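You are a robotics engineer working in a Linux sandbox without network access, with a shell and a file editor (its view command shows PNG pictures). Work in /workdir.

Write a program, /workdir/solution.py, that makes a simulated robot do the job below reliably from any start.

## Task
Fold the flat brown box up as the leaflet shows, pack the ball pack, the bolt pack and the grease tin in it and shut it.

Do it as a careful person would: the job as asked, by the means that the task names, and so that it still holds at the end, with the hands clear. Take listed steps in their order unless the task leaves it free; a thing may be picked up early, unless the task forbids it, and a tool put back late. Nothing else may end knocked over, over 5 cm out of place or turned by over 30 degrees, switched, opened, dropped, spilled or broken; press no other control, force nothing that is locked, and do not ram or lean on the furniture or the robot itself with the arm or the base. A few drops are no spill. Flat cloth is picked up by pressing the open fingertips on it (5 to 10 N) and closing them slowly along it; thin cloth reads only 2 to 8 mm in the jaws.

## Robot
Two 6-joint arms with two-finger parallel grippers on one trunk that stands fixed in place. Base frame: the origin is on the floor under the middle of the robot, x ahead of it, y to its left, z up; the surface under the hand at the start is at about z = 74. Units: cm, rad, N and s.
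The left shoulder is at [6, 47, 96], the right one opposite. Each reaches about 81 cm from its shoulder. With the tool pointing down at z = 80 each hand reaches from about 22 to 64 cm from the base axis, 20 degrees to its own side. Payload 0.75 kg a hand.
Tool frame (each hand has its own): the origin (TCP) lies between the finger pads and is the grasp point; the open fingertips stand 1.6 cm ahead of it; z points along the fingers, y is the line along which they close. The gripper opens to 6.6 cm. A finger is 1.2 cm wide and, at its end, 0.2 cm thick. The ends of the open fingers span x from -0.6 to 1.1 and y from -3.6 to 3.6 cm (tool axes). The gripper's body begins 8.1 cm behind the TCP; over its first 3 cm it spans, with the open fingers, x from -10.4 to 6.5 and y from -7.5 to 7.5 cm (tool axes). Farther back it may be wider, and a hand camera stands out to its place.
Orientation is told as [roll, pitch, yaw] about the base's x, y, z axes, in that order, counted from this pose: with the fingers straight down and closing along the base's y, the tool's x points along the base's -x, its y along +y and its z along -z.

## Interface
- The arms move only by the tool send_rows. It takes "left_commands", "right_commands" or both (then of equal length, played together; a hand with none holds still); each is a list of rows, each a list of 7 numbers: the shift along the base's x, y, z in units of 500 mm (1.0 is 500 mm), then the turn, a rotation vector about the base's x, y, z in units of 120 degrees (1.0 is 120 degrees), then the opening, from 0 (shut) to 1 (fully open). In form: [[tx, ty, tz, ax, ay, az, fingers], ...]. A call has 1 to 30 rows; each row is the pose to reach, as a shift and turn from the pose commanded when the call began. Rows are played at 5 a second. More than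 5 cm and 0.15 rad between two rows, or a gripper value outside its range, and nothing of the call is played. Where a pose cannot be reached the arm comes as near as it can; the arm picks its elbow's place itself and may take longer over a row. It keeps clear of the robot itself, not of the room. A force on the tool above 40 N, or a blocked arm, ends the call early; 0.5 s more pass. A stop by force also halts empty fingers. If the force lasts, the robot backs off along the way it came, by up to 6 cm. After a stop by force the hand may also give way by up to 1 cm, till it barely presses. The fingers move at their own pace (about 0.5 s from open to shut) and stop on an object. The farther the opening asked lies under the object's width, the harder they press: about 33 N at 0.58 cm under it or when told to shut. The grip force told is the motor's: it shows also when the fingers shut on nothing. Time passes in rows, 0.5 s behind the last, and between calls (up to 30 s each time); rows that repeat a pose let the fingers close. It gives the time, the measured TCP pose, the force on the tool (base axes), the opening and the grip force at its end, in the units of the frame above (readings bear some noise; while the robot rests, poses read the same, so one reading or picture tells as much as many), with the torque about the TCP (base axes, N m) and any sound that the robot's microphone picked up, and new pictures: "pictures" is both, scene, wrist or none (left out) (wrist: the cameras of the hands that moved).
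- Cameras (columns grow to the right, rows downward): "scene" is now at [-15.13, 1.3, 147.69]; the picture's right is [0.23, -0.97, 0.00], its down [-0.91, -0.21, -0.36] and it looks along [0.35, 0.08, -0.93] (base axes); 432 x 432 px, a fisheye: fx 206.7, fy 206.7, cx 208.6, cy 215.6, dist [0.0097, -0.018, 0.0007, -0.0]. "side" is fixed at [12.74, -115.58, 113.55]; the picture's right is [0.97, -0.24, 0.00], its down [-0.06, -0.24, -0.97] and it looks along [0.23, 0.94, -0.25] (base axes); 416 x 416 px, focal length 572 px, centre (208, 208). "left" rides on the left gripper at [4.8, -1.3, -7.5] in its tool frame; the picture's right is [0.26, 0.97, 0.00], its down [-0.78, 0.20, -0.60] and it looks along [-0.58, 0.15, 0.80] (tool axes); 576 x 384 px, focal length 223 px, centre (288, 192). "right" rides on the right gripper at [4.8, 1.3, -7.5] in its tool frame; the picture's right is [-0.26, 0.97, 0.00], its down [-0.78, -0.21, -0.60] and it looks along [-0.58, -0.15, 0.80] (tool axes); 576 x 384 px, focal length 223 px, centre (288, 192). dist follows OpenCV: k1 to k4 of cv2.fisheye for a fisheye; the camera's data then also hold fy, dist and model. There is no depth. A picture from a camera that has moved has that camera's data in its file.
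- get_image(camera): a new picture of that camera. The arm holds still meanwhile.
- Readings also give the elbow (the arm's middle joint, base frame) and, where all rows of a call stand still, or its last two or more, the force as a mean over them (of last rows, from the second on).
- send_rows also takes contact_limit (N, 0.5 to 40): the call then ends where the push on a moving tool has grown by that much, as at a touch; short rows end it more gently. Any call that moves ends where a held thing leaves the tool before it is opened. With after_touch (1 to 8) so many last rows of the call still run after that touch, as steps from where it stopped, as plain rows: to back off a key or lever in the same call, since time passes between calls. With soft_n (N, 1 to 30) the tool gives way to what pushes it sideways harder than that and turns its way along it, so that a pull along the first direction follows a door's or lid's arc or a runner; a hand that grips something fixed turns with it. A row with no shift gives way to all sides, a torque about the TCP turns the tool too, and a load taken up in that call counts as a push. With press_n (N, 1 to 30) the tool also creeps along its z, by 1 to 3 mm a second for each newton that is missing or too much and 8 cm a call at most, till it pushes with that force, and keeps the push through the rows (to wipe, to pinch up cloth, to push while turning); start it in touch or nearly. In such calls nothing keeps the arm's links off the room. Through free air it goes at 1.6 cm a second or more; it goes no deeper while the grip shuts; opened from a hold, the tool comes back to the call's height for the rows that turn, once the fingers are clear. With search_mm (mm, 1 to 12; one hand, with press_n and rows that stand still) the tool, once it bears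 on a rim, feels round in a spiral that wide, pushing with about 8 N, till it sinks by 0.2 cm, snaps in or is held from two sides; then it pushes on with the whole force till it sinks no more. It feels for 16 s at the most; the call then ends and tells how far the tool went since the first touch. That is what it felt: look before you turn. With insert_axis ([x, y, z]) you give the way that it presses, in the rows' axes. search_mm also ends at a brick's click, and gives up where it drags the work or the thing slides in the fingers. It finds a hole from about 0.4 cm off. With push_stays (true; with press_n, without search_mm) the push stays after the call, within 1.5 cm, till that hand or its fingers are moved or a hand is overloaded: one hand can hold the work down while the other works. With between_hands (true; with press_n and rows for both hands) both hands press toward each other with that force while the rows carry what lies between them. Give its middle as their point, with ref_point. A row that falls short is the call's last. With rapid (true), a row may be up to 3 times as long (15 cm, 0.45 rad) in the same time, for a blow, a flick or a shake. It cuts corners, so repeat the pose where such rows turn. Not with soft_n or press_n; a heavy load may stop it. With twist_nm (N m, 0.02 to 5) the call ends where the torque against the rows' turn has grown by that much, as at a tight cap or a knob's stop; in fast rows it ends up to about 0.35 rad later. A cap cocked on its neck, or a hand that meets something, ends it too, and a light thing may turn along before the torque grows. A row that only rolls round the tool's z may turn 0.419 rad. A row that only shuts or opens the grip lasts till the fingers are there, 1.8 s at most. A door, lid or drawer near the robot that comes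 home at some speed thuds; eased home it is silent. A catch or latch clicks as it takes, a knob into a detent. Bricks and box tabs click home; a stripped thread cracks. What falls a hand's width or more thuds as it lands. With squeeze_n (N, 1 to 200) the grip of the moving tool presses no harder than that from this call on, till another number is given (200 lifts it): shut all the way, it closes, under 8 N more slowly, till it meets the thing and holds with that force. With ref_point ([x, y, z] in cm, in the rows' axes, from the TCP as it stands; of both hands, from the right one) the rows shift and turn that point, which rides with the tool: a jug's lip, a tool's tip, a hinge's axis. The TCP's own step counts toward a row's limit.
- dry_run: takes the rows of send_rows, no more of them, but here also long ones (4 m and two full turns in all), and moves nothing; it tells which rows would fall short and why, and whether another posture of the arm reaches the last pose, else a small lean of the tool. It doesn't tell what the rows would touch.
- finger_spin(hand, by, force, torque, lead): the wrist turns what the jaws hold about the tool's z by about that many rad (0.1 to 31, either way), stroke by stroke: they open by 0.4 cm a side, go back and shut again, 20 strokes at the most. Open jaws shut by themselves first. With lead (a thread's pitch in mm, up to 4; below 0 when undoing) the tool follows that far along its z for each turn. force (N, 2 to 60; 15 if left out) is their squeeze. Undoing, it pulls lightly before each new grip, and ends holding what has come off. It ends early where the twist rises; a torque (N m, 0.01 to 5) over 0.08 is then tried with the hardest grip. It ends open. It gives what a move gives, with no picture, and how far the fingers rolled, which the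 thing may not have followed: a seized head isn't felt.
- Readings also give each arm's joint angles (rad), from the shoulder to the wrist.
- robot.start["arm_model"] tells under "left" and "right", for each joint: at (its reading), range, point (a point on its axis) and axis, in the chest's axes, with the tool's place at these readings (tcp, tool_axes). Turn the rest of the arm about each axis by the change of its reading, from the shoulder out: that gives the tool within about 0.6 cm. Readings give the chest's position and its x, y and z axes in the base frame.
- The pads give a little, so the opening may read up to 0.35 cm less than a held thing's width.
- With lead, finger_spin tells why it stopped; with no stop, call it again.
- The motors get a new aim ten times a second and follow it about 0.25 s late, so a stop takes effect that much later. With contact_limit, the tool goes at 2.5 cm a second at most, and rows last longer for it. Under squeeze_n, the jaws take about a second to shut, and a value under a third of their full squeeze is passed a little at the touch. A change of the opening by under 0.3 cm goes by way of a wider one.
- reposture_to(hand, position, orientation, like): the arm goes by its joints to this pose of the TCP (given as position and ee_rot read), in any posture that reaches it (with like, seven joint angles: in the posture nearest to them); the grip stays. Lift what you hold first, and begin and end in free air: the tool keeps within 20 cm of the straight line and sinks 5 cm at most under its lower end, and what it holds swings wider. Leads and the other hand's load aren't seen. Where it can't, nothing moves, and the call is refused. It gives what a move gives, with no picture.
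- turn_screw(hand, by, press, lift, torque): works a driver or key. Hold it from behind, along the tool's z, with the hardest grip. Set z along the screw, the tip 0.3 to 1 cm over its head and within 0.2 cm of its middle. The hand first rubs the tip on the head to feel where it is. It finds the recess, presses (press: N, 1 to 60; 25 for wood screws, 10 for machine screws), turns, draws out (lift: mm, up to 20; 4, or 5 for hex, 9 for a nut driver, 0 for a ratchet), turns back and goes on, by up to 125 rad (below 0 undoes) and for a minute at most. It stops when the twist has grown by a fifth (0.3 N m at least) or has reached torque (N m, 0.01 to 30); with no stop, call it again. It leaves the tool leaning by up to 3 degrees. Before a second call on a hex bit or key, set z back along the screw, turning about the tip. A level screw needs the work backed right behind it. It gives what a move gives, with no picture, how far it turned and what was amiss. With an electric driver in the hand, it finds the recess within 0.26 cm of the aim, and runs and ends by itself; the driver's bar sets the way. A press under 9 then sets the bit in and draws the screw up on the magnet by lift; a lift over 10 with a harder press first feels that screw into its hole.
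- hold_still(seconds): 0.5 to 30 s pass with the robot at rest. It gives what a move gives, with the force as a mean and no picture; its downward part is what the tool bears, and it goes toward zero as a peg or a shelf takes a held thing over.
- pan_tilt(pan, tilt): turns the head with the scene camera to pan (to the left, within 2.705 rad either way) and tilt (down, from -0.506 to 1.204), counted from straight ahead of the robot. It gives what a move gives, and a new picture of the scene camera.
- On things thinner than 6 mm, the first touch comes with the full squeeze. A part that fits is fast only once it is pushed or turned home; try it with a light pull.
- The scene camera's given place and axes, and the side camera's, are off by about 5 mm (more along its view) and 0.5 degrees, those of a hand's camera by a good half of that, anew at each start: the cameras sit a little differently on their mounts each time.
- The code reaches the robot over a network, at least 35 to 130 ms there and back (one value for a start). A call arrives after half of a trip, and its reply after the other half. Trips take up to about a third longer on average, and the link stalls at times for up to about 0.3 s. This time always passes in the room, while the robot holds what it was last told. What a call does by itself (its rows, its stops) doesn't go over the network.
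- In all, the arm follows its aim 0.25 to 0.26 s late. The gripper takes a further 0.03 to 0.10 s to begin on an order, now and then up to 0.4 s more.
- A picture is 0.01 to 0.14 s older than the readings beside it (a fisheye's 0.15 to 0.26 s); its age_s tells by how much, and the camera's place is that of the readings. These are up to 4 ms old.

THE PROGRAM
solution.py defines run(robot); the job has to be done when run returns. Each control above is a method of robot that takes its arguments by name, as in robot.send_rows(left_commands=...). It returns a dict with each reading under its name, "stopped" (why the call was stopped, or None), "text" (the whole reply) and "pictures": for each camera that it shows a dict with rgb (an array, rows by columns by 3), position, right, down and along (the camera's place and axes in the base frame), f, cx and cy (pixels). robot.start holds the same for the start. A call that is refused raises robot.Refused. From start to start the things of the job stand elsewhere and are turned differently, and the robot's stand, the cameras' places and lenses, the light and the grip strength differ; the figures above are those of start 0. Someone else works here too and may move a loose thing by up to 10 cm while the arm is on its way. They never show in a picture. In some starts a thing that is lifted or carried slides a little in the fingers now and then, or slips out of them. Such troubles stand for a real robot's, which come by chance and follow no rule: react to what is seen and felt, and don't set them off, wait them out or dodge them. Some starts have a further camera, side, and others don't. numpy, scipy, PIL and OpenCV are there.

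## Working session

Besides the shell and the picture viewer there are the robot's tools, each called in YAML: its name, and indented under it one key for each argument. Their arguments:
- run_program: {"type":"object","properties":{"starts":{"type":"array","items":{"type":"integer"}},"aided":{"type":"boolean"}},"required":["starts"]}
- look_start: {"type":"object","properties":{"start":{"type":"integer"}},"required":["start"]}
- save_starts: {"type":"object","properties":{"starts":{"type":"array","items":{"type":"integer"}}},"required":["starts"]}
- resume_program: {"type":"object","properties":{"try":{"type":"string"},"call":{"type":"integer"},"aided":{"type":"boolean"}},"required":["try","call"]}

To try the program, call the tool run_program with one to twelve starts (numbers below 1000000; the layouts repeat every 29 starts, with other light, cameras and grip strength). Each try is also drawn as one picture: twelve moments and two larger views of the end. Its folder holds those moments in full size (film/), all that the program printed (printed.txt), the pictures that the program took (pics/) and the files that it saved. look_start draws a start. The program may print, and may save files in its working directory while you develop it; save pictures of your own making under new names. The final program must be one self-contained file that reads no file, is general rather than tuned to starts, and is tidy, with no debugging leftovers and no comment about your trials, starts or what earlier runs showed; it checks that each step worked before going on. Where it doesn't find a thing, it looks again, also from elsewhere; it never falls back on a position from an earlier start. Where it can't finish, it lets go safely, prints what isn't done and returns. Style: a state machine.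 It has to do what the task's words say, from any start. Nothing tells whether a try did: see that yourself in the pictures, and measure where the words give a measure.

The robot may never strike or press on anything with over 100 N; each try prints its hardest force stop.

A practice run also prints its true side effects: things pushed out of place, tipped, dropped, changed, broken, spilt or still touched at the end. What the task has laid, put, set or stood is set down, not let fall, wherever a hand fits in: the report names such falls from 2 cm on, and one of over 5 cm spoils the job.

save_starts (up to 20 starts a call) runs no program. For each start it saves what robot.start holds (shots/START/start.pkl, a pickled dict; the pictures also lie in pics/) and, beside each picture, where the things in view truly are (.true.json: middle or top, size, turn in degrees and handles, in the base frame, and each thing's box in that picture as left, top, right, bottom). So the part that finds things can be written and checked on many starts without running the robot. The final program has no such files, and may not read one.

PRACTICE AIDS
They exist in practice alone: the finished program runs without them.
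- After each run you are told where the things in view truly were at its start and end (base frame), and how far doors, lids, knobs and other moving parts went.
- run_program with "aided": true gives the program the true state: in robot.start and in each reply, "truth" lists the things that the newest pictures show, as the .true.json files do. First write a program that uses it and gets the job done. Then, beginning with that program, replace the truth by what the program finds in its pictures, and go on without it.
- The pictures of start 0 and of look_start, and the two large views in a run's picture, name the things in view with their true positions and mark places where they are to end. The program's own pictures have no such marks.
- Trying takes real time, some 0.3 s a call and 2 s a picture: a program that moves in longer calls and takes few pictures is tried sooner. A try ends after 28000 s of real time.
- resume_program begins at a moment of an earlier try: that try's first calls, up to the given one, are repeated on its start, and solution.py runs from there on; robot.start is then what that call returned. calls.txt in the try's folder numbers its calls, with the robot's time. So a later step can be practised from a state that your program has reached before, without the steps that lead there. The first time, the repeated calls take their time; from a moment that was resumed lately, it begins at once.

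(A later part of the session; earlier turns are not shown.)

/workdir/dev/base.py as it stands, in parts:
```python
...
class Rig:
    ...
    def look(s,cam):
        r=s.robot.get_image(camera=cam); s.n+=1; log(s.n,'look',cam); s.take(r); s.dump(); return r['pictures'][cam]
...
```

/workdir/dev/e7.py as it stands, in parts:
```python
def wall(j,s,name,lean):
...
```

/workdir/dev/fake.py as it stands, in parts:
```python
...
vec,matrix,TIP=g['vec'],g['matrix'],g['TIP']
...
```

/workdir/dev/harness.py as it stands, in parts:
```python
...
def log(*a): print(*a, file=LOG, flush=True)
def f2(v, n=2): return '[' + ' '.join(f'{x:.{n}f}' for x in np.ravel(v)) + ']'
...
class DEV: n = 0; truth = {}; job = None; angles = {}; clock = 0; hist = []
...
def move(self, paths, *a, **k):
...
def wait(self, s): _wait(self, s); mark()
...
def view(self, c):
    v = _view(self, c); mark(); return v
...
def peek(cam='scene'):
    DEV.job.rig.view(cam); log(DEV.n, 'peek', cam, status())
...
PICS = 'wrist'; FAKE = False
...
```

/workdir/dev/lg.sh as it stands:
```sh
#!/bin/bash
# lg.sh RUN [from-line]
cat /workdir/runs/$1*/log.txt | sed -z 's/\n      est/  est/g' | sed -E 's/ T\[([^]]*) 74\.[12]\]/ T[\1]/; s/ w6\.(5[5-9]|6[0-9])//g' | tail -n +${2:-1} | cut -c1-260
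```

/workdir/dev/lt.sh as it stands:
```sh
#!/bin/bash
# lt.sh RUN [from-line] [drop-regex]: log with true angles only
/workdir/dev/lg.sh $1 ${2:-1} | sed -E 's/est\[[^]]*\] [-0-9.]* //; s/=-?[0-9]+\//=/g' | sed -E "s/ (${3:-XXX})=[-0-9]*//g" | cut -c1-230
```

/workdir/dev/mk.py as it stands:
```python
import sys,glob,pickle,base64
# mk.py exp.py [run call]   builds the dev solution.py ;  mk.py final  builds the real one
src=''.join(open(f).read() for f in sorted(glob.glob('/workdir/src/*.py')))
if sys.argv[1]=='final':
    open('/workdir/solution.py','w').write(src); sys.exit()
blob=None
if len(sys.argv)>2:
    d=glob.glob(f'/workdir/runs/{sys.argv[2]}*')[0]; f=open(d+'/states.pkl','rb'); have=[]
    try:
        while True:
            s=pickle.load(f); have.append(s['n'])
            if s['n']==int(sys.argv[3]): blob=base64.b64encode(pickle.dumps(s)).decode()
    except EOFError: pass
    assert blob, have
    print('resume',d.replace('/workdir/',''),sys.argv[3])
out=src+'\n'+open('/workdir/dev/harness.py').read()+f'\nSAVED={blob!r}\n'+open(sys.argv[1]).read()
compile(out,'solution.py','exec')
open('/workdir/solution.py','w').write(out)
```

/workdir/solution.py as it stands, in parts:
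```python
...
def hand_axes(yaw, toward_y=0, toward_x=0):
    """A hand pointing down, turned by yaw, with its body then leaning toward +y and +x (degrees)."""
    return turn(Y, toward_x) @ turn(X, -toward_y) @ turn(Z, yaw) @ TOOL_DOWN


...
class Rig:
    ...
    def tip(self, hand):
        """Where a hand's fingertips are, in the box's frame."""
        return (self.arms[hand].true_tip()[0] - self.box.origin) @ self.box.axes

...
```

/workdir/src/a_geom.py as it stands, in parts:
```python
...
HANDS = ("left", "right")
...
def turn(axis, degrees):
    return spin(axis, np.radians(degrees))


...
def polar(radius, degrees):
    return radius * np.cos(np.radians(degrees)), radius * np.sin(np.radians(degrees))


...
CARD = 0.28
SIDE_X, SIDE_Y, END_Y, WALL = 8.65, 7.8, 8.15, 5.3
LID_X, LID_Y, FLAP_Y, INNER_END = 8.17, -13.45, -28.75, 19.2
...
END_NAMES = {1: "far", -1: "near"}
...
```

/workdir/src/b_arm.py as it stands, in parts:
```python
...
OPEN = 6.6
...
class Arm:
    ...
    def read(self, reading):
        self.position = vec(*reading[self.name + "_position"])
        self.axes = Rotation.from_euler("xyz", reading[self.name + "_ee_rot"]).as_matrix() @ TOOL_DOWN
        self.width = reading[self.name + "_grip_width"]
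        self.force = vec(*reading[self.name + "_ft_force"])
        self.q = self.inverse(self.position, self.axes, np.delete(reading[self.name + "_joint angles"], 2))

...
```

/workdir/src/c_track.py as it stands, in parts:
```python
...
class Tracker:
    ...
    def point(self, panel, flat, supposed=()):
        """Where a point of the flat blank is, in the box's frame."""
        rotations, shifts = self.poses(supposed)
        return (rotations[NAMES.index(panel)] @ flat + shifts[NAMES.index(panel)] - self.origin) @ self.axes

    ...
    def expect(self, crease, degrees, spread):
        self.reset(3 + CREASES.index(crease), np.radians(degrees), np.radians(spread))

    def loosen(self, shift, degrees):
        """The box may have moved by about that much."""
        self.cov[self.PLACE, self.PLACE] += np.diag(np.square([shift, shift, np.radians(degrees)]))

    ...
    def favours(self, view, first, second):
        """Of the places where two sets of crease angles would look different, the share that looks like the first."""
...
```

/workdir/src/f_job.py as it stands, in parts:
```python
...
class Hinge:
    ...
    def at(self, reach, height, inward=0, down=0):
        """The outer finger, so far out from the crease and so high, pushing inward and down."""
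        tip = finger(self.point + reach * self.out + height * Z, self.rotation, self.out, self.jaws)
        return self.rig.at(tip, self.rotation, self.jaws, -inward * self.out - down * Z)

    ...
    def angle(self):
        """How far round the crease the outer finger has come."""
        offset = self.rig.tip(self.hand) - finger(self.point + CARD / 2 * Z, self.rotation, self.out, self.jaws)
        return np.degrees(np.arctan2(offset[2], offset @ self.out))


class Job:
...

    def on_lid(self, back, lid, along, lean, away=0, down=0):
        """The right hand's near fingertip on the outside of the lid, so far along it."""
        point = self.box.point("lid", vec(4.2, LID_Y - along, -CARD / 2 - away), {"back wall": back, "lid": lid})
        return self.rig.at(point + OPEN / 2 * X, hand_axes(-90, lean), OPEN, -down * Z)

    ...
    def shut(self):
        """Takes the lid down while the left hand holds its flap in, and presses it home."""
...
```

resume_program:
  try: "runs/029_start2"
  call: 192
  aided: true

```text
start 2: the program ran to its end; ended at 716 s after 173 calls; force stops 0; side effects: kit box lid is still touched; picture: runs/038_start2/film.png
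truly, at the start (base frame, cm): flat brown box middle [40.1, -5.7, 74.1], turned -174.0 degrees; ball pack middle [46.1, 25.2, 75.0], turned -84.0 degrees; flat brown box inside top [40.1, -5.9, 74.3], turned -174.0 degrees; bolt pack middle [58.5, 23.0, 75.0], turned -61.0 degrees; grease tin middle [33.4, 19.5, 75.0], turned -3.0 degrees; flat brown box right side middle [28.9, -6.8, 74.1], turned to -0.0 degrees (shut 90.0, open 0.0); flat brown box right front ear middle [27.8, 3.9, 74.1], turned to -0.0 degrees (shut 90.0, open 0.0); flat brown box right back ear middle [29.9, -17.5, 74.1], turned to 0.0 degrees (shut 90.0, open 0.0); flat brown box front wall middle [39.1, 5.1, 74.1], turned to -0.0 degrees (shut 90.0, open 0.0); flat brown box back wall middle [41.2, -16.5, 74.1], turned to -0.0 degrees (shut 90.0, open 0.0); flat brown box wall top middle [38.8, 8.1, 74.1], turned to -0.0 degrees (shut 90.0, open 0.0); flat brown box inner wall middle [38.5, 11.0, 74.1], turned to -0.0 degrees (shut 90.0, open 0.0); flat brown box right lid wing middle [32.1, -28.1, 74.1], turned to 0.0 degrees (shut 90.0, open 0.0); flat brown box left side middle [51.4, -4.6, 74.1], turned to -0.0 degrees (shut 90.0, open 0.0); flat brown box lid middle [42.2, -26.7, 74.1], turned to 0.0 degrees (shut 90.0, open 0.0); flat brown box left front ear middle [50.3, 6.1, 74.1], turned to -0.0 degrees (shut 90.0, open 0.0)
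truly, at the end (base frame, cm): flat brown box middle [38.7, 9.0, 74.1], turned -170.0 degrees; ball pack middle [35.3, 10.9, 75.3], turned -80.0 degrees; flat brown box inside top [38.7, 8.8, 74.3], turned -170.0 degrees; bolt pack middle [41.3, 12.2, 75.3], turned -80.0 degrees; grease tin middle [39.2, 5.0, 75.3], turned 7.0 degrees; flat brown box lid flap middle [38.7, 8.9, 91.2], turned to 87.7 degrees (shut 90.0, open 0.0); flat brown box left lid wing middle [49.3, 5.9, 85.4], turned to 32.5 degrees (shut 90.0, open 0.0); flat brown box lid middle [39.7, 3.1, 85.7], turned to 50.2 degrees (shut 90.0, open 0.0); flat brown box wall top middle [37.3, 16.7, 79.4], turned to 91.3 degrees (shut 90.0, open 0.0); flat brown box inner wall middle [37.4, 16.3, 76.8], turned to 87.9 degrees (shut 90.0, open 0.0); flat brown box front wall middle [37.2, 17.0, 76.8], turned to 89.5 degrees (shut 90.0, open 0.0); flat brown box right front ear middle [31.6, 15.7, 76.8], turned to 89.6 degrees (shut 90.0, open 0.0); flat brown box left front ear middle [43.0, 17.7, 76.8], turned to 89.6 degrees (shut 90.0, open 0.0); flat brown box right lid wing middle [29.7, 2.5, 85.4], turned to 32.0 degrees (shut 90.0, open 0.0); flat brown box right side middle [30.1, 7.5, 76.8], turned to 89.4 degrees (shut 90.0, open 0.0); flat brown box left side middle [47.2, 10.5, 76.8], turned to 89.4 degrees (shut 90.0, open 0.0)
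truly, parts that move: flat brown box right side turns from 90 (shut) to 0 (open) degrees: -0 at the start, -0 to 90 on the way, 89.4 at the end; flat brown box right front ear turns from 90 (shut) to 0 (open) degrees: -0 at the start, -0 to 89.6 on the way, 89.6 at the end; flat brown box right back ear turns from 90 (shut) to 0 (open) degrees: 0 at the start, 0 to 90 on the way, 90 at the end; flat brown box front wall turns from 90 (shut) to 0 (open) degrees: -0 at the start, -0 to 90 on the way, 89.5 at the end; flat brown box back wall turns from 90 (shut) to 0 (open) degrees: -0 at the start, -0.5 to 90.7 on the way, 87.9 at the end; flat brown box wall top turns from 90 (shut) to 0 (open) degrees: -0 at the start, -0 to 96.9 on the way, 91.3 at the end; flat brown box inner wall turns from 90 (shut) to 0 (open) degrees: -0 at the start, -0 to 109.7 on the way, 87.9 at the end; flat brown box right lid wing turns from 90 (shut) to 0 (open) degrees: 0 at the start, 0 to 96.9 on the way, 32 at the end
```

```bash
cd /workdir && dev/lt.sh 038 1 'FS|NS|FFE|NFE|WT|IW|FBE|NBE' | grep -E '^(==|held|short|favours)|see|!|T\[' | sed -E 's/ d\[[^]]*\] e[0-9.]+//g' | awk '/== lid/{f=1} f||/^(==|held|short|favours)/' | cut -c1-200
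```

```text
== tray
== wing 1
held 0.21428571428571427 T[39.6 9.4] 1 FW=90 FW=26
held 0.21428571428571427 T[39.6 9.4] 1 FW=90 FW=37
held 0.7857142857142857 T[39.6 9.4] 1 FW=90 FW=43
held 0.7857142857142857 T[39.6 9.4] 1 FW=90 FW=42
short [-4.2 -5.1 -3.6 -2.0 -1.0 -0.3 0.6] 0.2578997502197808
favours 0.8108108108108109
== wing -1
held 0.5 T[39.3 9.4] 3 FW=90 FW=56 NW=26
held 0.5714285714285714 T[39.3 9.4] 3 FW=90 FW=56 NW=28
short [-0.2 -0.9 -1.4 -1.8 -1.7 -1.8 -2.0] 0.14264549230834223
favours 0.9215686274509803
== flap
held 0.5555555555555556 T[38.5 9.7] 5 FW=90 FW=56 NW=56 flap=45
held 0.625 T[38.5 9.7] 5 FW=90 FW=56 NW=56 flap=61
short [-3.5 -3.7 -4.3 -4.3 -4.1 -4.2 -4.1] 0.0
favours 0.9690721649484536
== tray
== lid
313 see right 1.00/29 T[37.5 4.4] 2 FW=90 FW=56 NW=56 flap=87
317 t=579 |r [0.01 -24.50 12.85] F[-4 -5 -1] w0.16  T[37.5 4.4] 1 FW=90 lid=12 FW=56 NW=56 flap=82
320 t=587 |r [0.08 -27.76 2.72] F[-3 -2 3]  T[37.5 4.4] 1 FW=90 FW=56 NW=56 flap=86
321 t=591 |r [-0.04 -17.96 15.75] F[1 -1 -4]  T[37.6 4.4] 1 FW=90 lid=13 FW=56 NW=56 flap=86
322 t=596 |r [-0.24 -3.40 20.34] F[-4 -6 -1]  T[37.6 4.4] 1 FW=90 BW=89 lid=10 FW=56 NW=56 flap=86
324 t=606 |r [-0.03 -27.37 19.92] F[6 2 -0]  T[37.6 4.4] 2 FW=90 BW=41 lid=9 FW=56 NW=56 flap=86
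== pack
== tuck
350 t=665 |r [7.36 -24.59 9.59] F[-4 -1 2] |l [-16.82 -2.03 21.94] F[-0 -1 -4] w0.00  T[37.6 4.4] 2 FW=90 BW=40
352 see left 0.96/217 T[37.6 4.4] 2 FW=90 BW=90 lid=25 FW=56 NW=56 flap=86
353 see right 0.79/48 T[37.6 4.4] 2 FW=90 BW=90 lid=25 FW=56 NW=56 flap=86
354 t=675 |r [5.89 -3.06 13.09] F[13 6 -2] |l [-8.77 -1.61 12.45] F[-4 5 0] w0.00  T[37.4 6.0] 3 FW=90 BW=90 
355 t=677 |r [5.95 -0.41 10.38] F[3 -1 5] |l [-8.58 0.78 8.90] F[-3 -2 2] w0.00  T[37.4 6.2] 3 FW=90 BW=90 lid=
356 t=680 |r [7.58 0.29 11.27] F[8 4 -2] |l [-13.30 1.07 13.92] F[1 -0 -4] w0.00  T[38.2 7.8] 7 FW=90 BW=90 lid=2
== shut
357 t=684 |l [-0.08 8.83 10.97] F[-3 2 2] w0.00  T[38.2 7.8] 7 FW=90 BW=90 lid=40 FW=56 NW=56 flap=86
358 t=687 |l [0.32 7.39 6.69] F[1 1 2] w0.00 |r [8.30 2.00 10.26] F[-5 -9 16]  T[38.8 8.7] 9 FW=89 BW=90 lid=4
359 t=690 |l [0.79 8.44 3.66] F[-3 3 11] w0.00  T[38.8 8.7] 9 FW=90 BW=91 lid=53 FW=37 NW=46 flap=107
360 t=691 |r [8.10 2.91 8.34] F[-2 -2 18] w6.51  T[38.8 8.7] 9 FW=90 BW=90 lid=67 FW=18 NW=46 flap=134
362 t=703 |r [7.89 2.30 8.21] F[1 1 -0]  T[38.8 8.7] 9 FW=90 BW=88 lid=70 FW=17 NW=46 flap=130
365 peek scene T[38.7 9.0] 10 FW=90 BW=88 lid=50 FW=32 NW=32 flap=88
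END 365 t=716 T[38.7 9.0] 10 FW=90 BW=88 lid=50 FW=32 NW=32 flap=88
```

View /workdir/runs/038_start2/film.png

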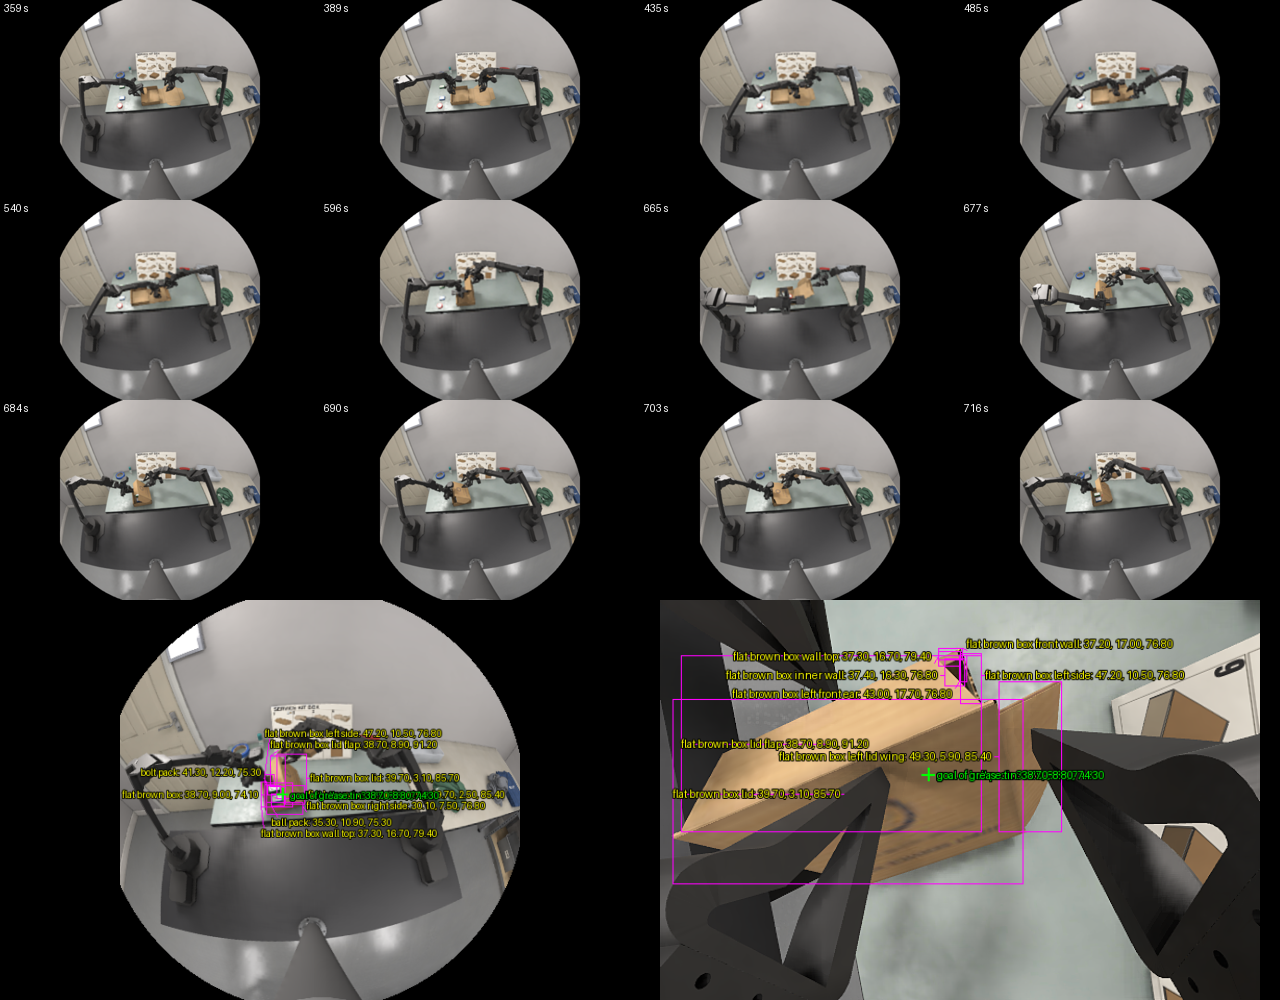

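```bash
cd /workdir && sed -i 's/^def short(n): .*/def short(n): return {"far wing":"FWG","near wing":"NWG"}.get(n) or ("".join(w[0] for w in n.split()).upper() if " " in n else n)/' dev/harness.py; sed -i 's/cut -c1-260/cut -c1-400/' dev/lg.sh;  sed -i 's/cut -c1-230/cut -c1-300/' dev/lt.sh; dev/lg.sh 038 | awk '/== tuck/{f=1} f' | sed -E 's/ (FS|NS|FFE|NFE|WT|IW|FBE|NBE)=[-0-9/]*//g' | head -9; ls runs/038_start2/pics | grep png | tail -26 | tr '\n' ' '; cat dev/ov.py
```

```text
== tuck
350 t=665 |r [7.36 -24.59 9.59] d[-0.14 0.09 -0.08] e0.5 F[-4 -1 2] |l [-16.82 -2.03 21.94] d[0.11 0.11 -0.06] e0.4 F[-0 -1 -4] w0.00  est[37.6 4.6] 1.4 T[37.6 4.4] 2 FW=89/90 BW=38/40 FW=55/56 NW=55/56 flap=88/86
351 t=672 |r [7.89 -4.08 14.00] d[0.39 -0.27 0.11] e0.7 F[-5 -4 3] |l [-12.19 -2.27 15.00] d[-0.16 -0.13 -0.00] e0.3 F[-1 -1 1] w0.00
352 see left 0.96/217 est[37.5 4.8] 1.6 T[37.6 4.4] 2 FW=89/90 BW=90/90 lid=26/25 FW=55/56 NW=56/56 flap=88/86
353 see right 0.79/48 est[37.4 4.7] 1.6 T[37.6 4.4] 2 FW=89/90 BW=90/90 lid=26/25 FW=55/56 NW=55/56 flap=88/86
354 t=675 |r [5.89 -3.06 13.09] d[1.04 -0.61 -0.07] e1.1 F[13 6 -2] |l [-8.77 -1.61 12.45] d[-0.81 -0.46 -0.02] e1.0 F[-4 5 0] w0.00  est[37.4 4.7] 1.6 T[37.4 6.0] 3 FW=89/90 BW=90/90 lid=26/17 FW=55/76 NW=55/85 flap=88/86
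355 t=677 |r [5.95 -0.41 10.38] d[1.10 -0.69 0.35] e1.1 F[3 -1 5] |l [-8.58 0.78 8.90] d[-0.63 -0.39 0.05] e1.0 F[-3 -2 2] w0.00  est[37.4 4.7] 1.6 T[37.4 6.2] 3 FW=89/90 BW=90/90 lid=26/40 FW=55/79 NW=55/88 flap=88/86
356 t=680 |r [7.58 0.29 11.27] d[0.08 0.03 0.41] e0.4 F[8 4 -2] |l [-13.30 1.07 13.92] d[0.09 0.10 -0.13] e0.4 F[1 -0 -4] w0.00  est[37.4 4.7] 1.6 T[38.2 7.8] 7 FW=89/90 BW=90/90 lid=26/40 FW=55/56 NW=55/56 flap=88/86
== shut
390_left.png 397_left.png 397_right.png 400_left.png 401_right.png 402_left.png 402_right.png 402_scene.png 403_left.png 403_right.png 403_scene.png 404_left.png 404_right.png 404_scene.png 405_left.png 405_scene.png 406_left.png 406_right.png 406_scene.png 407_left.png 407_scene.png 408_right.png 408_scene.png 410_right.png 410_scene.png 413_scene.png # ov.py RUN cols width name[:l,t,r,b][@call] ...  pictures with the model drawn in -> v/o.png
import sys,glob,pickle,json
from PIL import Image,ImageDraw
exec(''.join(open(f).read() for f in sorted(glob.glob('/workdir/src/[a-e]*.py'))))
def states(d):
    out={}; f=open(d+'/states.pkl','rb')
    try:
        while True: s=pickle.load(f); out[s['n']]=s
    except EOFError: return out
S0=pickle.load(open('/workdir/shots/10/start.pkl','rb'))
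def rebuild(s):
    arms={h:Arm(h,S0) for h in HANDS}
    for h,dd in s['arms'].items(): arms[h].__dict__.update(pickle.loads(pickle.dumps({k:v for k,v in dd.items() if k not in('goal','command')})))
    tr=Tracker(arms); tr.__dict__.update(pickle.loads(pickle.dumps(s['box']))); return arms,tr
def picture(p):
    j=json.load(open(p[:-4]+'.json')); j['rgb']=np.array(Image.open(p).convert('RGB')); return j
def rundir(r): return glob.glob(f'/workdir/runs/{r}*')[0]
def pics(d):
    """call number -> picture files"""
    return sorted(glob.glob(d+'/pics/*.png'))
if __name__=='__main__':
    d=rundir(sys.argv[1]); cols=int(sys.argv[2]); w=int(sys.argv[3]); ST=states(d); ims=[]
    for a in sys.argv[4:]:
        a,*at=a.split('@'); n,*c=a.split(':'); p=sorted(glob.glob(f'{d}/pics/{n}*.png'))[0]; pic=picture(p); cam=p[:-4].split('_')[-1]
        crop=tuple(map(int,c[0].split(','))) if c else (0,0,*pic['rgb'].shape[1::-1]); k=w/(crop[2]-crop[0])
        im=Image.fromarray((255*(pic['rgb']/255.)**0.75).astype(np.uint8)).crop(crop).resize((w,int(k*(crop[3]-crop[1]))),Image.LANCZOS); D=ImageDraw.Draw(im)
        if at:
            arms,tr=rebuild(ST[int(at[0])]); v=View(cam,pic,arms); C=tr.camera(v)[0]
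            _,_,px,_,oc=tr.edges(v,C,tr.poses())
            for q,o in zip((px+0.5-crop[:2])*k,oc): D.ellipse([q[0]-1,q[1]-1,q[0]+1,q[1]+1],fill=(0,255,255) if o else (0,255,0))
            for h,arm in arms.items():
                t,R=arm.true_tip()
                for s in(-1,1):
                    q=(C.project(np.array([t+R@vec(x,s*arm.width/2,0) for x in(-.5,.5)]))+0.5-crop[:2])*k; D.line(q.ravel().tolist(),fill=(255,0,0))
        if cam in HANDS: im=im.rotate(180)
        ImageDraw.Draw(im).text((3,3),p.split('/')[-1][:-4],fill=(255,255,0)); ims.append(im)
    rows=[ims[i:i+cols] for i in range(0,len(ims),cols)]
    W=Image.new('RGB',(cols*w,sum(max(i.size[1] for i in r) for r in rows))); y=0
    for r in rows:
        for k,i in enumerate(r): W.paste(i,(k*w,y))
        y+=max(i.size[1] for i in r)
    W.save('/workdir/v/o.png')
```

```bash
cd /workdir && python3 dev/ov.py 038 3 440 400_left@352 402_left@354 403_left@355 401_right@353 402_right@354 403_right@355
```

```text
(no output)
```

View /workdir/v/o.png

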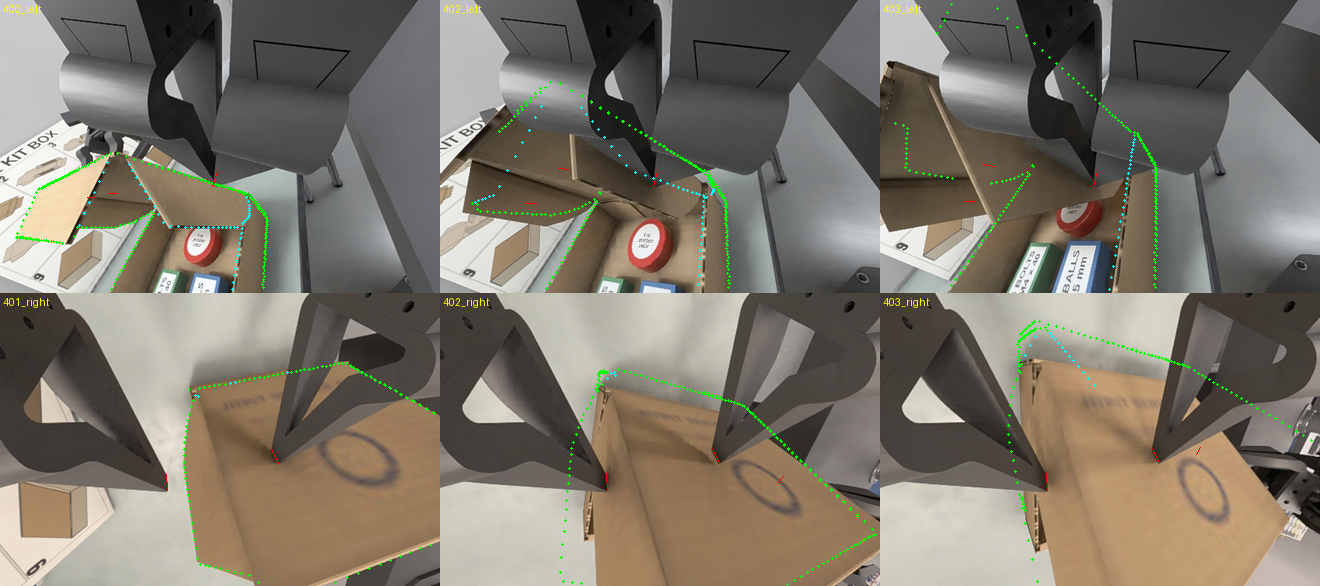

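```bash
cd /workdir && cat > dev/e19.py <<'E'
def experiment(j):
    rig=j.rig; box=j.box; self=j
    def on_wing(s, lid, fold, along=9.5, depth=3.2):
        wing = END_NAMES[s] + " wing"
        return box.point(wing, vec(s * (LID_X + depth), LID_Y - along, -CARD / 2), {"back wall": 90, "lid": lid, wing: fold})
    def spanning(lid, fold, along=9.5, push=0):
        tilt = turn(vec(0, *polar(1, 90 - lid)), np.degrees(np.arcsin((polar(3.2, fold)[1] + 0.35) / OPEN)))
        return rig.at(on_wing(1, lid, fold, along) - OPEN / 2 * tilt @ X, tilt @ hand_axes(-90, -58), OPEN, -push*X)
    def poking(lid, fold, away=0, along=9.5, push=0):
        return rig.at(on_wing(-1, lid, fold, along) + vec(-0.15 - 0.7 * away, 0, away), hand_axes(-90, 10, -36), 0, push*X)
    rig.move({"right": [self.on_lid(38, 2, 23, -50), self.on_lid(38, 2, 19, -58, 4), self.on_lid(38, 2, 13.5, -58, 3)],
              "left": [poking(28, 40, 9)]}, rest=1, free=True, pictures=PICS)
    rig.move({"right": [self.on_lid(back, lid, along, -58) for back, lid, along in
                        ((40, 2, 13.3), (55, 7, 13.3), (70, 11, 13), (80, 13, 12), (88, 16, 11), (90, 28, 9.5))],
              "left": [poking(28, 40, away) for away in (9, 8, 7, 5, 3, 2)]}, step=1.5, rest=1, free=True)
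    box.expect("back wall", 90, 1); box.expect("lid", 28, 3); box.loosen(0.3, 1)
    for hand in HANDS: rig.look(hand)
    lid=box.angle('lid')
    log('q', f2(np.degrees(j.arms['right'].q),0))
    rig.move({"right": [spanning(lid, 40)], "left": [poking(lid, 40)]}, step=0.5, rest=1, pictures='wrist')
    log('q', f2(np.degrees(j.arms['right'].q),0))
    for fold,push in ((56,0),(70,2),(85,3),(100,4),(108,4)):
        rig.move({"right": [spanning(lid, fold, push=push)], "left": [poking(lid, fold, push=push)]}, step=0.4, rest=1, pictures='wrist')
    box.expect("lid", lid, 5); box.loosen(1, 2)
    for wing in ("far wing", "near wing"): box.expect(wing, 100, 10)
    for hand in HANDS: rig.look(hand)
    lid=box.angle('lid')
    al={h:(rig.tip(h)-vec(0,-END_Y,5.44))@vec(0,*polar(1,90-lid)) for h in HANDS}; log('along',al)
    for lid in (36,44,50,56):
        rig.move({"right": [spanning(lid, 108, al['right'], 4)], "left": [poking(lid, 108, 0, al['left'], 4)]}, step=0.6, rest=1, pictures='wrist')
    rig.move({"right": [spanning(56, 80), spanning(56, 55), self.on_lid(90, 58, 10, -45)], "left": [poking(56, 80), poking(56, 60, 1), poking(56, 60, 5)]}, step=1, rest=1, pictures='both')
    box.expect("lid", 58, 3); box.loosen(1,2)
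    for wing in ("far wing", "near wing"): box.expect(wing, 87, 2)
    for hand in HANDS: rig.look(hand)
    if not FAKE and min(DEV.angles['far wing'],DEV.angles['near wing'])<75: return
    log('== shut'); j.shut(); rig.wait(10); peek('scene')
E
python3 dev/mk.py dev/e19.py 038 349 && python3 dev/fake.py 2 2>&1 | tail -8
```

```text
resume runs/038_start2 349
WARN 359 right reach=58.7
WARN 362 right reach=58.8 right joints=[35. 65. 40. 65. 85. 98.]
WARN 363 right reach=58.9 right joints=[ 36.  67.  38.  67.  83. 101.]
WARN 364 right reach=58.9 right joints=[ 36.  67.  39.  68.  81. 103.]
WARN 365 right reach=58.8 right joints=[ 36.  67.  40.  69.  79. 105.] left box flap=1.1
WARN 366 right reach=60.2 right joints=[ 35.  70.  34.  67.  78. 106.] left plate=1.4 left box flap=1.5
== shut
END 377 t=67 est[37.6 4.6] 1.4 T[37.6 4.4 74.1] 2 FS=91/90 NS=90/90 FFE=89/90 NFE=90/90 FBE=85/86 NBE=84/86 FW=89/90 WT=90/90 IW=90/90 BW=90/40 lid=58/0 FWG=87/56 NWG=87/56 flap=88/86
```

```bash
cd /workdir && sed -i 's/tilt @ hand_axes(-90, -58)/tilt @ hand_axes(-90, -64)/; s/\[spanning(56, 80), spanning(56, 55), self.on_lid(90, 58, 10, -45)\]/[spanning(56, 85, al["right"]), self.on_lid(90, 57, 9, -55)]/' dev/e19.py && python3 dev/mk.py dev/e19.py 038 349 && python3 dev/fake.py 2 2>&1 | tail -8
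```

```text
resume runs/038_start2 349
WARN 357 right reach=59.4 right joints=[33. 68. 34. 70. 89. 94.]
WARN 358 right reach=59.1 right joints=[33. 65. 41. 70. 87. 91.]
WARN 363 right joints=[35. 65. 44. 73. 81. 95.]
WARN 364 right joints=[35. 66. 45. 74. 79. 97.]
WARN 365 right joints=[36. 66. 47. 76. 77. 98.] left box flap=1.1
WARN 366 right joints=[35. 65. 47. 73. 73. 97.] left plate=1.4 left box flap=1.5 right reach=59.2
== shut
END 377 t=68 est[37.6 4.6] 1.4 T[37.6 4.4 74.1] 2 FS=91/90 NS=90/90 FFE=89/90 NFE=90/90 FBE=85/86 NBE=84/86 FW=89/90 WT=90/90 IW=90/90 BW=90/40 lid=58/0 FWG=87/56 NWG=87/56 flap=88/86
```

resume_program:
  try: "runs/038_start2"
  call: 349
  aided: true

```text
start 2: the program ran to its end; ended at 729 s after 28 calls; force stops 0; side effects: none; picture: runs/039_start2/film.png
truly, at the start (base frame, cm): flat brown box middle [40.1, -5.7, 74.1], turned -174.0 degrees; ball pack middle [46.1, 25.2, 75.0], turned -84.0 degrees; flat brown box inside top [40.1, -5.9, 74.3], turned -174.0 degrees; bolt pack middle [58.5, 23.0, 75.0], turned -61.0 degrees; grease tin middle [33.4, 19.5, 75.0], turned -3.0 degrees; flat brown box right side middle [28.9, -6.8, 74.1], turned to -0.0 degrees (shut 90.0, open 0.0); flat brown box right front ear middle [27.8, 3.9, 74.1], turned to -0.0 degrees (shut 90.0, open 0.0); flat brown box right back ear middle [29.9, -17.5, 74.1], turned to 0.0 degrees (shut 90.0, open 0.0); flat brown box front wall middle [39.1, 5.1, 74.1], turned to -0.0 degrees (shut 90.0, open 0.0); flat brown box back wall middle [41.2, -16.5, 74.1], turned to -0.0 degrees (shut 90.0, open 0.0); flat brown box wall top middle [38.8, 8.1, 74.1], turned to -0.0 degrees (shut 90.0, open 0.0); flat brown box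 inner wall middle [38.5, 11.0, 74.1], turned to -0.0 degrees (shut 90.0, open 0.0); flat brown box right lid wing middle [32.1, -28.1, 74.1], turned to 0.0 degrees (shut 90.0, open 0.0); flat brown box left side middle [51.4, -4.6, 74.1], turned to -0.0 degrees (shut 90.0, open 0.0); flat brown box lid middle [42.2, -26.7, 74.1], turned to 0.0 degrees (shut 90.0, open 0.0); flat brown box left front ear middle [50.3, 6.1, 74.1], turned to -0.0 degrees (shut 90.0, open 0.0)
truly, at the end (base frame, cm): flat brown box middle [39.6, 4.9, 74.1], turned -160.0 degrees; ball pack middle [35.5, 6.5, 75.3], turned -69.0 degrees; flat brown box inside top [39.6, 4.8, 74.3], turned -160.0 degrees; grease tin middle [40.3, 1.4, 75.3], turned 17.0 degrees; flat brown box lid flap middle [37.2, 11.4, 83.5], turned to 79.1 degrees (shut 90.0, open 0.0); flat brown box wall top middle [36.9, 12.3, 79.5], turned to 89.3 degrees (shut 90.0, open 0.0); flat brown box front wall middle [36.8, 12.6, 76.8], turned to 89.5 degrees (shut 90.0, open 0.0); flat brown box inner wall middle [37.0, 12.0, 76.8], turned to 89.9 degrees (shut 90.0, open 0.0); flat brown box lid middle [40.0, 3.7, 82.4], turned to 70.5 degrees (shut 90.0, open 0.0); flat brown box left lid wing middle [47.4, 7.5, 80.6], turned to 87.8 degrees (shut 90.0, open 0.0); flat brown box left front ear middle [42.3, 14.3, 76.8], turned to 89.6 degrees (shut 90.0, open 0.0); flat brown box right front ear middle [31.5, 10.3, 76.8], turned to 89.6 degrees (shut 90.0, open 0.0); flat brown box right lid wing middle [31.9, 1.9, 80.6], turned to 87.6 degrees (shut 90.0, open 0.0); flat brown box left side middle [47.7, 7.9, 76.8], turned to 89.6 degrees (shut 90.0, open 0.0); flat brown box left back ear middle [47.6, -0.5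, 76.8], turned to 89.4 degrees (shut 90.0, open 0.0); flat brown box right side middle [31.4, 2.0, 76.8], turned to 89.4 degrees (shut 90.0, open 0.0)
truly, parts that move: flat brown box right side turns from 90 (shut) to 0 (open) degrees: -0 at the start, -0 to 90 on the way, 89.4 at the end; flat brown box right front ear turns from 90 (shut) to 0 (open) degrees: -0 at the start, -0 to 90 on the way, 89.6 at the end; flat brown box right back ear turns from 90 (shut) to 0 (open) degrees: 0 at the start, 0 to 90 on the way, 90 at the end; flat brown box front wall turns from 90 (shut) to 0 (open) degrees: -0 at the start, -0 to 90.4 on the way, 89.5 at the end; flat brown box back wall turns from 90 (shut) to 0 (open) degrees: -0 at the start, -0.5 to 90.5 on the way, 90.5 at the end; flat brown box wall top turns from 90 (shut) to 0 (open) degrees: -0 at the start, -0 to 96.9 on the way, 89.3 at the end; flat brown box inner wall turns from 90 (shut) to 0 (open) degrees: -0 at the start, -0 to 109.7 on the way, 89.9 at the end; flat brown box right lid wing turns from 90 (shut) to 0 (open) degrees: 0 at the start, 0 to 115 on the way, 87.6 at the end
```

```bash
cd /workdir && dev/lt.sh 039 1 'FS|NS|FFE|NFE|WT|IW|FBE|NBE|FW' | sed -E 's/ e[0-9.]+ / /g; s/ w0.00//'
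```

```text
350 t=665 |r [7.38 -24.61 9.57] d[-0.12 0.07 -0.11] F[-5 -1 3] w6.53 |l [-17.07 -1.90 21.86] d[0.09 0.07 -0.06] F[-1 -0 -3]  T[37.8 4.2] 1 BW=41 FWG=55 NWG=56 flap=87
351 t=672 |r [7.85 -4.09 14.00] d[0.35 -0.28 0.11] F[-5 -5 3] w6.53 |l [-12.37 -2.12 14.96] d[-0.11 -0.15 0.04] F[-1 -0 3]
352 see left 0.95/216 T[37.8 4.2] 2 BW=90 lid=26 FWG=55 NWG=56 flap=87
353 see right 0.77/50 T[37.8 4.2] 2 BW=90 lid=27 FWG=55 NWG=56 flap=87
q [35 40 82 76 46 75]
354 t=674 |r [7.48 -3.12 13.39] d[-0.16 0.08 -0.20] F[-9 -5 2] w6.54 |l [-10.91 -2.13 13.03] d[-0.05 -0.00 -0.01] F[-2 4 2]  T[37.4 4.7] 4 BW=90 lid=21 FWG=55 NWG=57 flap=87
q [32 58 54 71 75 85]
355 t=676 |r [7.10 -2.91 13.21] d[-0.03 -0.00 -0.22] F[-9 -6 2] w6.53 |l [-10.53 -1.76 12.85] d[-0.30 -0.19 0.09] F[1 -7 0]  T[37.5 4.8] 4 BW=90 lid=20 FWG=55 NWG=64 flap=87
356 t=677 |r [6.61 -2.67 13.11] d[0.06 0.05 -0.23] F[-5 -5 2] |l [-9.53 -1.32 12.69] d[0.01 -0.10 0.11] F[-0 -6 1]  T[37.5 4.9] 4 BW=90 lid=20 FWG=65 NWG=78 flap=87
357 t=679 |r [5.86 -2.57 13.09] d[0.06 0.04 -0.19] F[-6 -7 2] |l [-8.66 -1.07 12.65] d[0.07 -0.04 0.16] F[-3 -4 0]  T[37.4 5.0] 3 BW=90 lid=20 FWG=78 NWG=91 flap=87
358 t=680 |r [5.25 -2.70 13.09] d[0.29 -0.11 -0.19] F[16 6 -2] |l [-7.90 -1.12 12.57] d[0.00 -0.09 0.09] F[-5 4 2]  T[37.3 5.0] 3 BW=90 lid=20 FWG=88 NWG=104 flap=87
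359 t=681 |r [4.94 -2.91 13.10] d[0.46 -0.28 -0.19] F[14 5 -3] |l [-7.55 -1.24 12.63] d[-0.09 -0.13 0.11] F[-7 4 1]  T[37.2 4.9] 2 BW=90 lid=20 FWG=89 NWG=114 flap=87
360 see left 0.74/108 T[37.2 4.9] 2 BW=90 lid=20 FWG=89 NWG=115 flap=87
361 see right 0.32/45 T[37.2 4.9] 2 BW=90 lid=20 FWG=90 NWG=115 flap=87
along {'left': np.float64(10.048687365479092), 'right': np.float64(9.593219660514237)}
362 t=683 |r [4.93 -1.48 12.51] d[0.45 -0.09 0.13] F[7 -1 4] |l [-7.04 0.37 11.94] d[0.42 0.12 0.18] F[-1 -4 -1]  T[37.2 4.9] 2 BW=90 lid=25 FWG=99 NWG=114 flap=87
363 t=685 |r [4.89 -0.62 11.68] d[0.41 -0.13 0.31] F[-4 -7 5] |l [-7.23 1.13 10.58] d[0.23 0.08 0.05] F[-4 1 3]  T[37.2 4.9] 2 BW=90 lid=33 FWG=99 NWG=110 flap=87
364 t=686 |r [4.90 -0.04 10.98] d[0.41 -0.13 0.43] F[6 -1 5] |l [-7.33 1.60 9.59] d[0.13 0.07 0.05] F[-4 1 3]  T[37.1 4.8] 3 BW=90 lid=40 FWG=99 NWG=109 flap=87
365 t=687 |r [4.91 0.45 10.09] d[0.43 -0.13 0.44] F[6 -0 4] |l [-7.43 1.95 8.48] d[0.04 0.04 -0.02] F[-5 1 1]  T[37.1 4.8] 3 BW=90 lid=48 FWG=99 NWG=107 flap=87
366 t=691 |r [7.17 -0.32 10.76] d[-0.33 0.36 0.30] F[7 3 -2] |l [-13.36 1.36 13.40] d[0.18 0.12 -0.11] F[1 0 -3]  T[37.5 4.8] 4 BW=90 lid=52 FWG=88 NWG=88 flap=87
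367 see left 0.95/104 T[37.5 4.8] 4 BW=90 lid=52 FWG=88 NWG=88 flap=87
368 see right 0.91/86 T[37.5 4.8] 4 BW=90 lid=52 FWG=88 NWG=88 flap=87
== shut
369 t=696 |l [-0.06 8.92 10.99] d[-0.06 0.06 -0.04] F[-2 3 3]  T[37.5 4.8] 4 BW=90 lid=52 FWG=88 NWG=88 flap=87
370 t=699 |l [0.12 7.33 6.61] d[0.12 0.10 -0.11] F[0 1 2] |r [7.88 1.70 8.45] d[0.38 0.10 0.80] F[-5 -3 6]  T[38.2 6.6] 11 BW=90 lid=71 FWG=88 NWG=88 flap=130
371 t=702 |l [0.40 9.64 2.14] d[0.40 0.89 -0.36] F[-5 10 2]  T[38.8 5.7] 15 BW=90 lid=73 FWG=88 NWG=88 flap=88
372 t=704 |r [9.17 1.43 8.12] d[1.67 -0.42 2.54] F[1 -6 21]  T[39.6 5.6] 20 BW=90 lid=73 FWG=88 NWG=88 flap=86
374 t=716 |r [8.53 1.54 8.01] d[1.03 -0.31 0.93] F[5 3 0] w6.53  T[39.5 5.3] 21 BW=90 lid=75 FWG=88 NWG=88 flap=79
375 t=718 |r [7.29 2.02 17.07] d[-0.21 0.17 -0.01] F[-0 -1 -3] w6.54 |l [0.08 8.66 12.54] d[0.08 -0.09 0.04] F[-0 0 -4]
377 peek scene T[39.6 4.9] 20 BW=90 lid=70 FWG=88 NWG=88 flap=79
END 377 t=728 T[39.6 4.9] 20 BW=90 lid=70 FWG=88 NWG=88 flap=79
```

```bash
cd /workdir
python3 - <<'E'
p='/workdir/src/f_job.py'; s=open(p).read()
i=s.index("    def on_lid(self")
s=s[:i]+'''    # -------------------------------------------------------- shutting

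    def on_lid(self, back, lid, along, lean, across=0, away=0, down=0):
        """The right hand's open fingertips on the outside of the lid, so far along it."""
        point = self.box.point("lid", vec(across, LID_Y - along, -CARD - away), {"back wall": back, "lid": lid})
        return self.rig.at(point, hand_axes(-90, lean), OPEN, -down * Z)

    def bracing(self, gap=0.0, height=2.5):
        """The left hand's open fingertips before the front wall."""
        return self.rig.at((0, END_Y + 0.6 + gap, height), hand_axes(-90, 35))

    def see_lid(self, back, lid, **others):
        for crease, (degrees, spread) in {"back wall": back, "lid": lid, **others}.items():
            self.box.expect(crease, degrees, spread)
        self.box.loosen(0.7, 2)
        for hand in HANDS:
            self.rig.look(hand)
        return self.box.angle("back wall"), self.box.angle("lid")

    def tip_lid(self):
        """Pushes the lid forward till it leans over the box."""
        rig = self.rig
        rig.move({"left": [self.bracing(3, 11), self.bracing(2), self.bracing()],
                  "right": [self.on_lid(38, 2, along, lean, 7.5, away) for along, lean, away in ((23, -50, 0), (19, -58, 4), (13.5, -58, 3))]},
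                 rest=1, free=True, pictures=PICS)
        rig.move({"right": [self.on_lid(back, lid, along, -58, 7.5) for back, lid, along in
                            ((40, 2, 13.3), (55, 7, 13.3), (70, 11, 13), (80, 13, 12), (88, 16, 11), (90, 31, 10))]}, step=1.5, rest=10, free=True, pictures=PICS)
        for crease, degrees in (("back wall", 90), ("lid", 28)):
            self.box.expect(crease, degrees, 3)

    def tuck_wings(self):
        """Both hands pinch the wings in and take the lid down by them till they are inside the side walls."""
        rig, box = self.rig, self.box

        def on_wing(s, back, lid, fold):
            wing = END_NAMES[s] + " wing"
            return box.point(wing, vec(s * (LID_X + 3.1), LID_Y - 10, -CARD / 2), {"back wall": back, "lid": lid, wing: fold})

        def spanning(back, lid, fold, push=0):
            tilt = turn(vec(0, *polar(1, 180 - back - lid)), np.degrees(np.arcsin((polar(3.1, fold)[1] + 0.35 + push / 7) / OPEN)))
            return rig.at(on_wing(1, back, lid, fold) - OPEN / 2 * tilt @ X, tilt @ hand_axes(-90, -60), OPEN, -push * X)

        def poking(back, lid, fold, push=0, away=0):
            return rig.at(on_wing(-1, back, lid, fold) + vec(-0.43 - 0.6 * away, 0, away), hand_axes(0, 10, -34), 0, push * X)

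        def pinch(*stages):
            rig.move({"right": [spanning(*stage) for stage in stages], "left": [poking(*stage) for stage in stages]}, step=0.5, rest=1, pictures='wrist')

        around = [self.bracing(3, 9), rig.at((-12, 14, 16), hand_axes(-45, 8, -3), 0)]
        rig.move({"left": around + [poking(90, 28, 40, 0, 4), poking(90, 28, 40, 0, 1.5)]}, rest=1, free=True, pictures=PICS)
        back, lid = self.see_lid((90, 2), (27, 5))
        pinch((back, lid, 40), (back, lid, 56))
        pinch((back, lid, 70, 2), (back, lid, 85, 3), (back, lid, 108, 4))
        pinch((90, 34, 108, 4), (90, 40, 108, 4))
        pinch((90, 50, 108, 4), (90, 60, 108, 4))
        rig.move({"right": [spanning(90, 59, 85), self.on_lid(90, 56, 9.5, -52, 7.5, 0.5)],
                  "left": [poking(90, 59, 85), poking(90, 56, 60, 0, 2)]}, step=1, rest=1, free=True, pictures=PICS)
        self.see_lid((89, 2), (54, 5), **dict.fromkeys(("far wing", "near wing"), (88, 2)))
        for hand, wing in (("left", "near wing"), ("right", "far wing")):
            log('wing in', wing, box.favours(rig.view(hand), {wing: 88}, {wing: 45}))
        rig.move({"left": [poking(90, 56, 60, 0, 6)] + around[::-1] + [self.bracing(2), self.bracing()]}, rest=1, free=True, pictures=PICS)

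    def tuck_flap(self):
        """Takes the lid down to the front wall, and on while the left hand holds its flap in."""
        rig, box = self.rig, self.box

        def on_flap(lid, fold, depth, push=0, away=0):
            point = box.point("flap", vec(0, FLAP_Y - depth, -CARD / 2), {"back wall": 90, "lid": lid, "flap": fold})
            return rig.at(point + vec(0, 0.35 + away, 0.3 * away), hand_axes(-90, 50), OPEN, -push * Y)

        start = box.angle("lid")
        rig.move({"right": [self.on_lid(90, start, 10, -45, 5, 1), self.on_lid(90, start, 11.5, -38, 0, 1)]}, step=2, rest=1, free=True)
        rig.move({"right": [self.on_lid(90, lid, 11.5, -35, down=down) for lid, down in ((start, 0), (max(start, 60), 2), (67, 3))]}, step=0.8, rest=1, pictures=PICS)
        rig.move({"left": [self.bracing(2.5, 4), on_flap(66, 80, 3, 0, 2.5), on_flap(66, 80, 3, 0, 1)]}, step=2.5, rest=1, free=True)
        lid = self.see_lid((90, 1), (66, 3))[1]
        rig.move({"left": [on_flap(lid, 85, 3), on_flap(lid, 106, 3, 2)]}, step=0.5, rest=1, pictures=PICS)
        stages = ((73, 2.8), (80, 1.9))
        rig.move({"left": [on_flap(lid, 106, depth, 2) for lid, depth in stages],
                  "right": [self.on_lid(90, lid, 11.5, -35, down=4) for lid, _ in stages]}, step=0.5, rest=2, pictures=PICS)
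        rig.move({"left": [on_flap(80, 90, 1.5, 0, 3), self.bracing(2.5), self.bracing(0.1)]}, step=1.5, rest=1, free=True, pictures=PICS)

    def press_shut(self):
        rig = self.rig
        rig.move({"right": [self.on_lid(90, lid, 11.5, -30, down=down) for lid, down in ((85, 4), (90, 5), (91, 6))]}, step=0.6, rest=1, pictures=PICS)
        rig.wait(10)
        rig.move({"right": [self.on_lid(90, 90, 11.5, -30, away=away) for away in (0, 1.5, 9)],
                  "left": [self.bracing(0.1), self.bracing(2), self.bracing(4, 11)]}, rest=1, free=True, pictures=PICS)
        self.see_lid((89, 3), (89, 4), flap=(88, 2))
'''
open(p,'w').write(s)
E
cat > dev/e20.py <<'E'
def experiment(j):
    log('== tip'); j.tip_lid(); log('== wings'); j.tuck_wings()
    if not FAKE and min(DEV.angles['far wing'],DEV.angles['near wing'])<75: return
    log('== flap'); j.tuck_flap(); log('== press'); j.press_shut()
    for k in range(3): j.rig.wait(20); peek('left')
E
python3 dev/mk.py dev/e20.py 038 349 && python3 dev/fake.py 2 2>&1 | tail -18
```

```text
resume runs/038_start2 349
== tip
WARN 351 right box flap=1.3 right box lid=0.1 right box far wing=0.2
WARN 352 right box far wing=0.2
== wings
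WARN 357 right reach=60.5 right joints=[34. 70. 28. 66. 94. 98.]
WARN 358 right reach=60.5 right joints=[ 35.  76.  19.  69.  93. 108.]
WARN 359 right reach=60.4 right joints=[ 36.  74.  31.  72.  83. 111.] left box near wing=0.8
WARN 360 right reach=59.6 right joints=[ 36.  72.  33.  70.  80. 108.] left box near wing=1.4
== flap
== press
END 384 t=132 est[37.6 4.6] 1.4 T[37.6 4.4 74.1] 2 FS=91/90 NS=90/90 FFE=89/90 NFE=90/90 FBE=85/86 NBE=84/86 FW=89/90 WT=90/90 IW=90/90 BW=89/40 lid=89/0 FWG=88/56 NWG=88/56 flap=88/86
```

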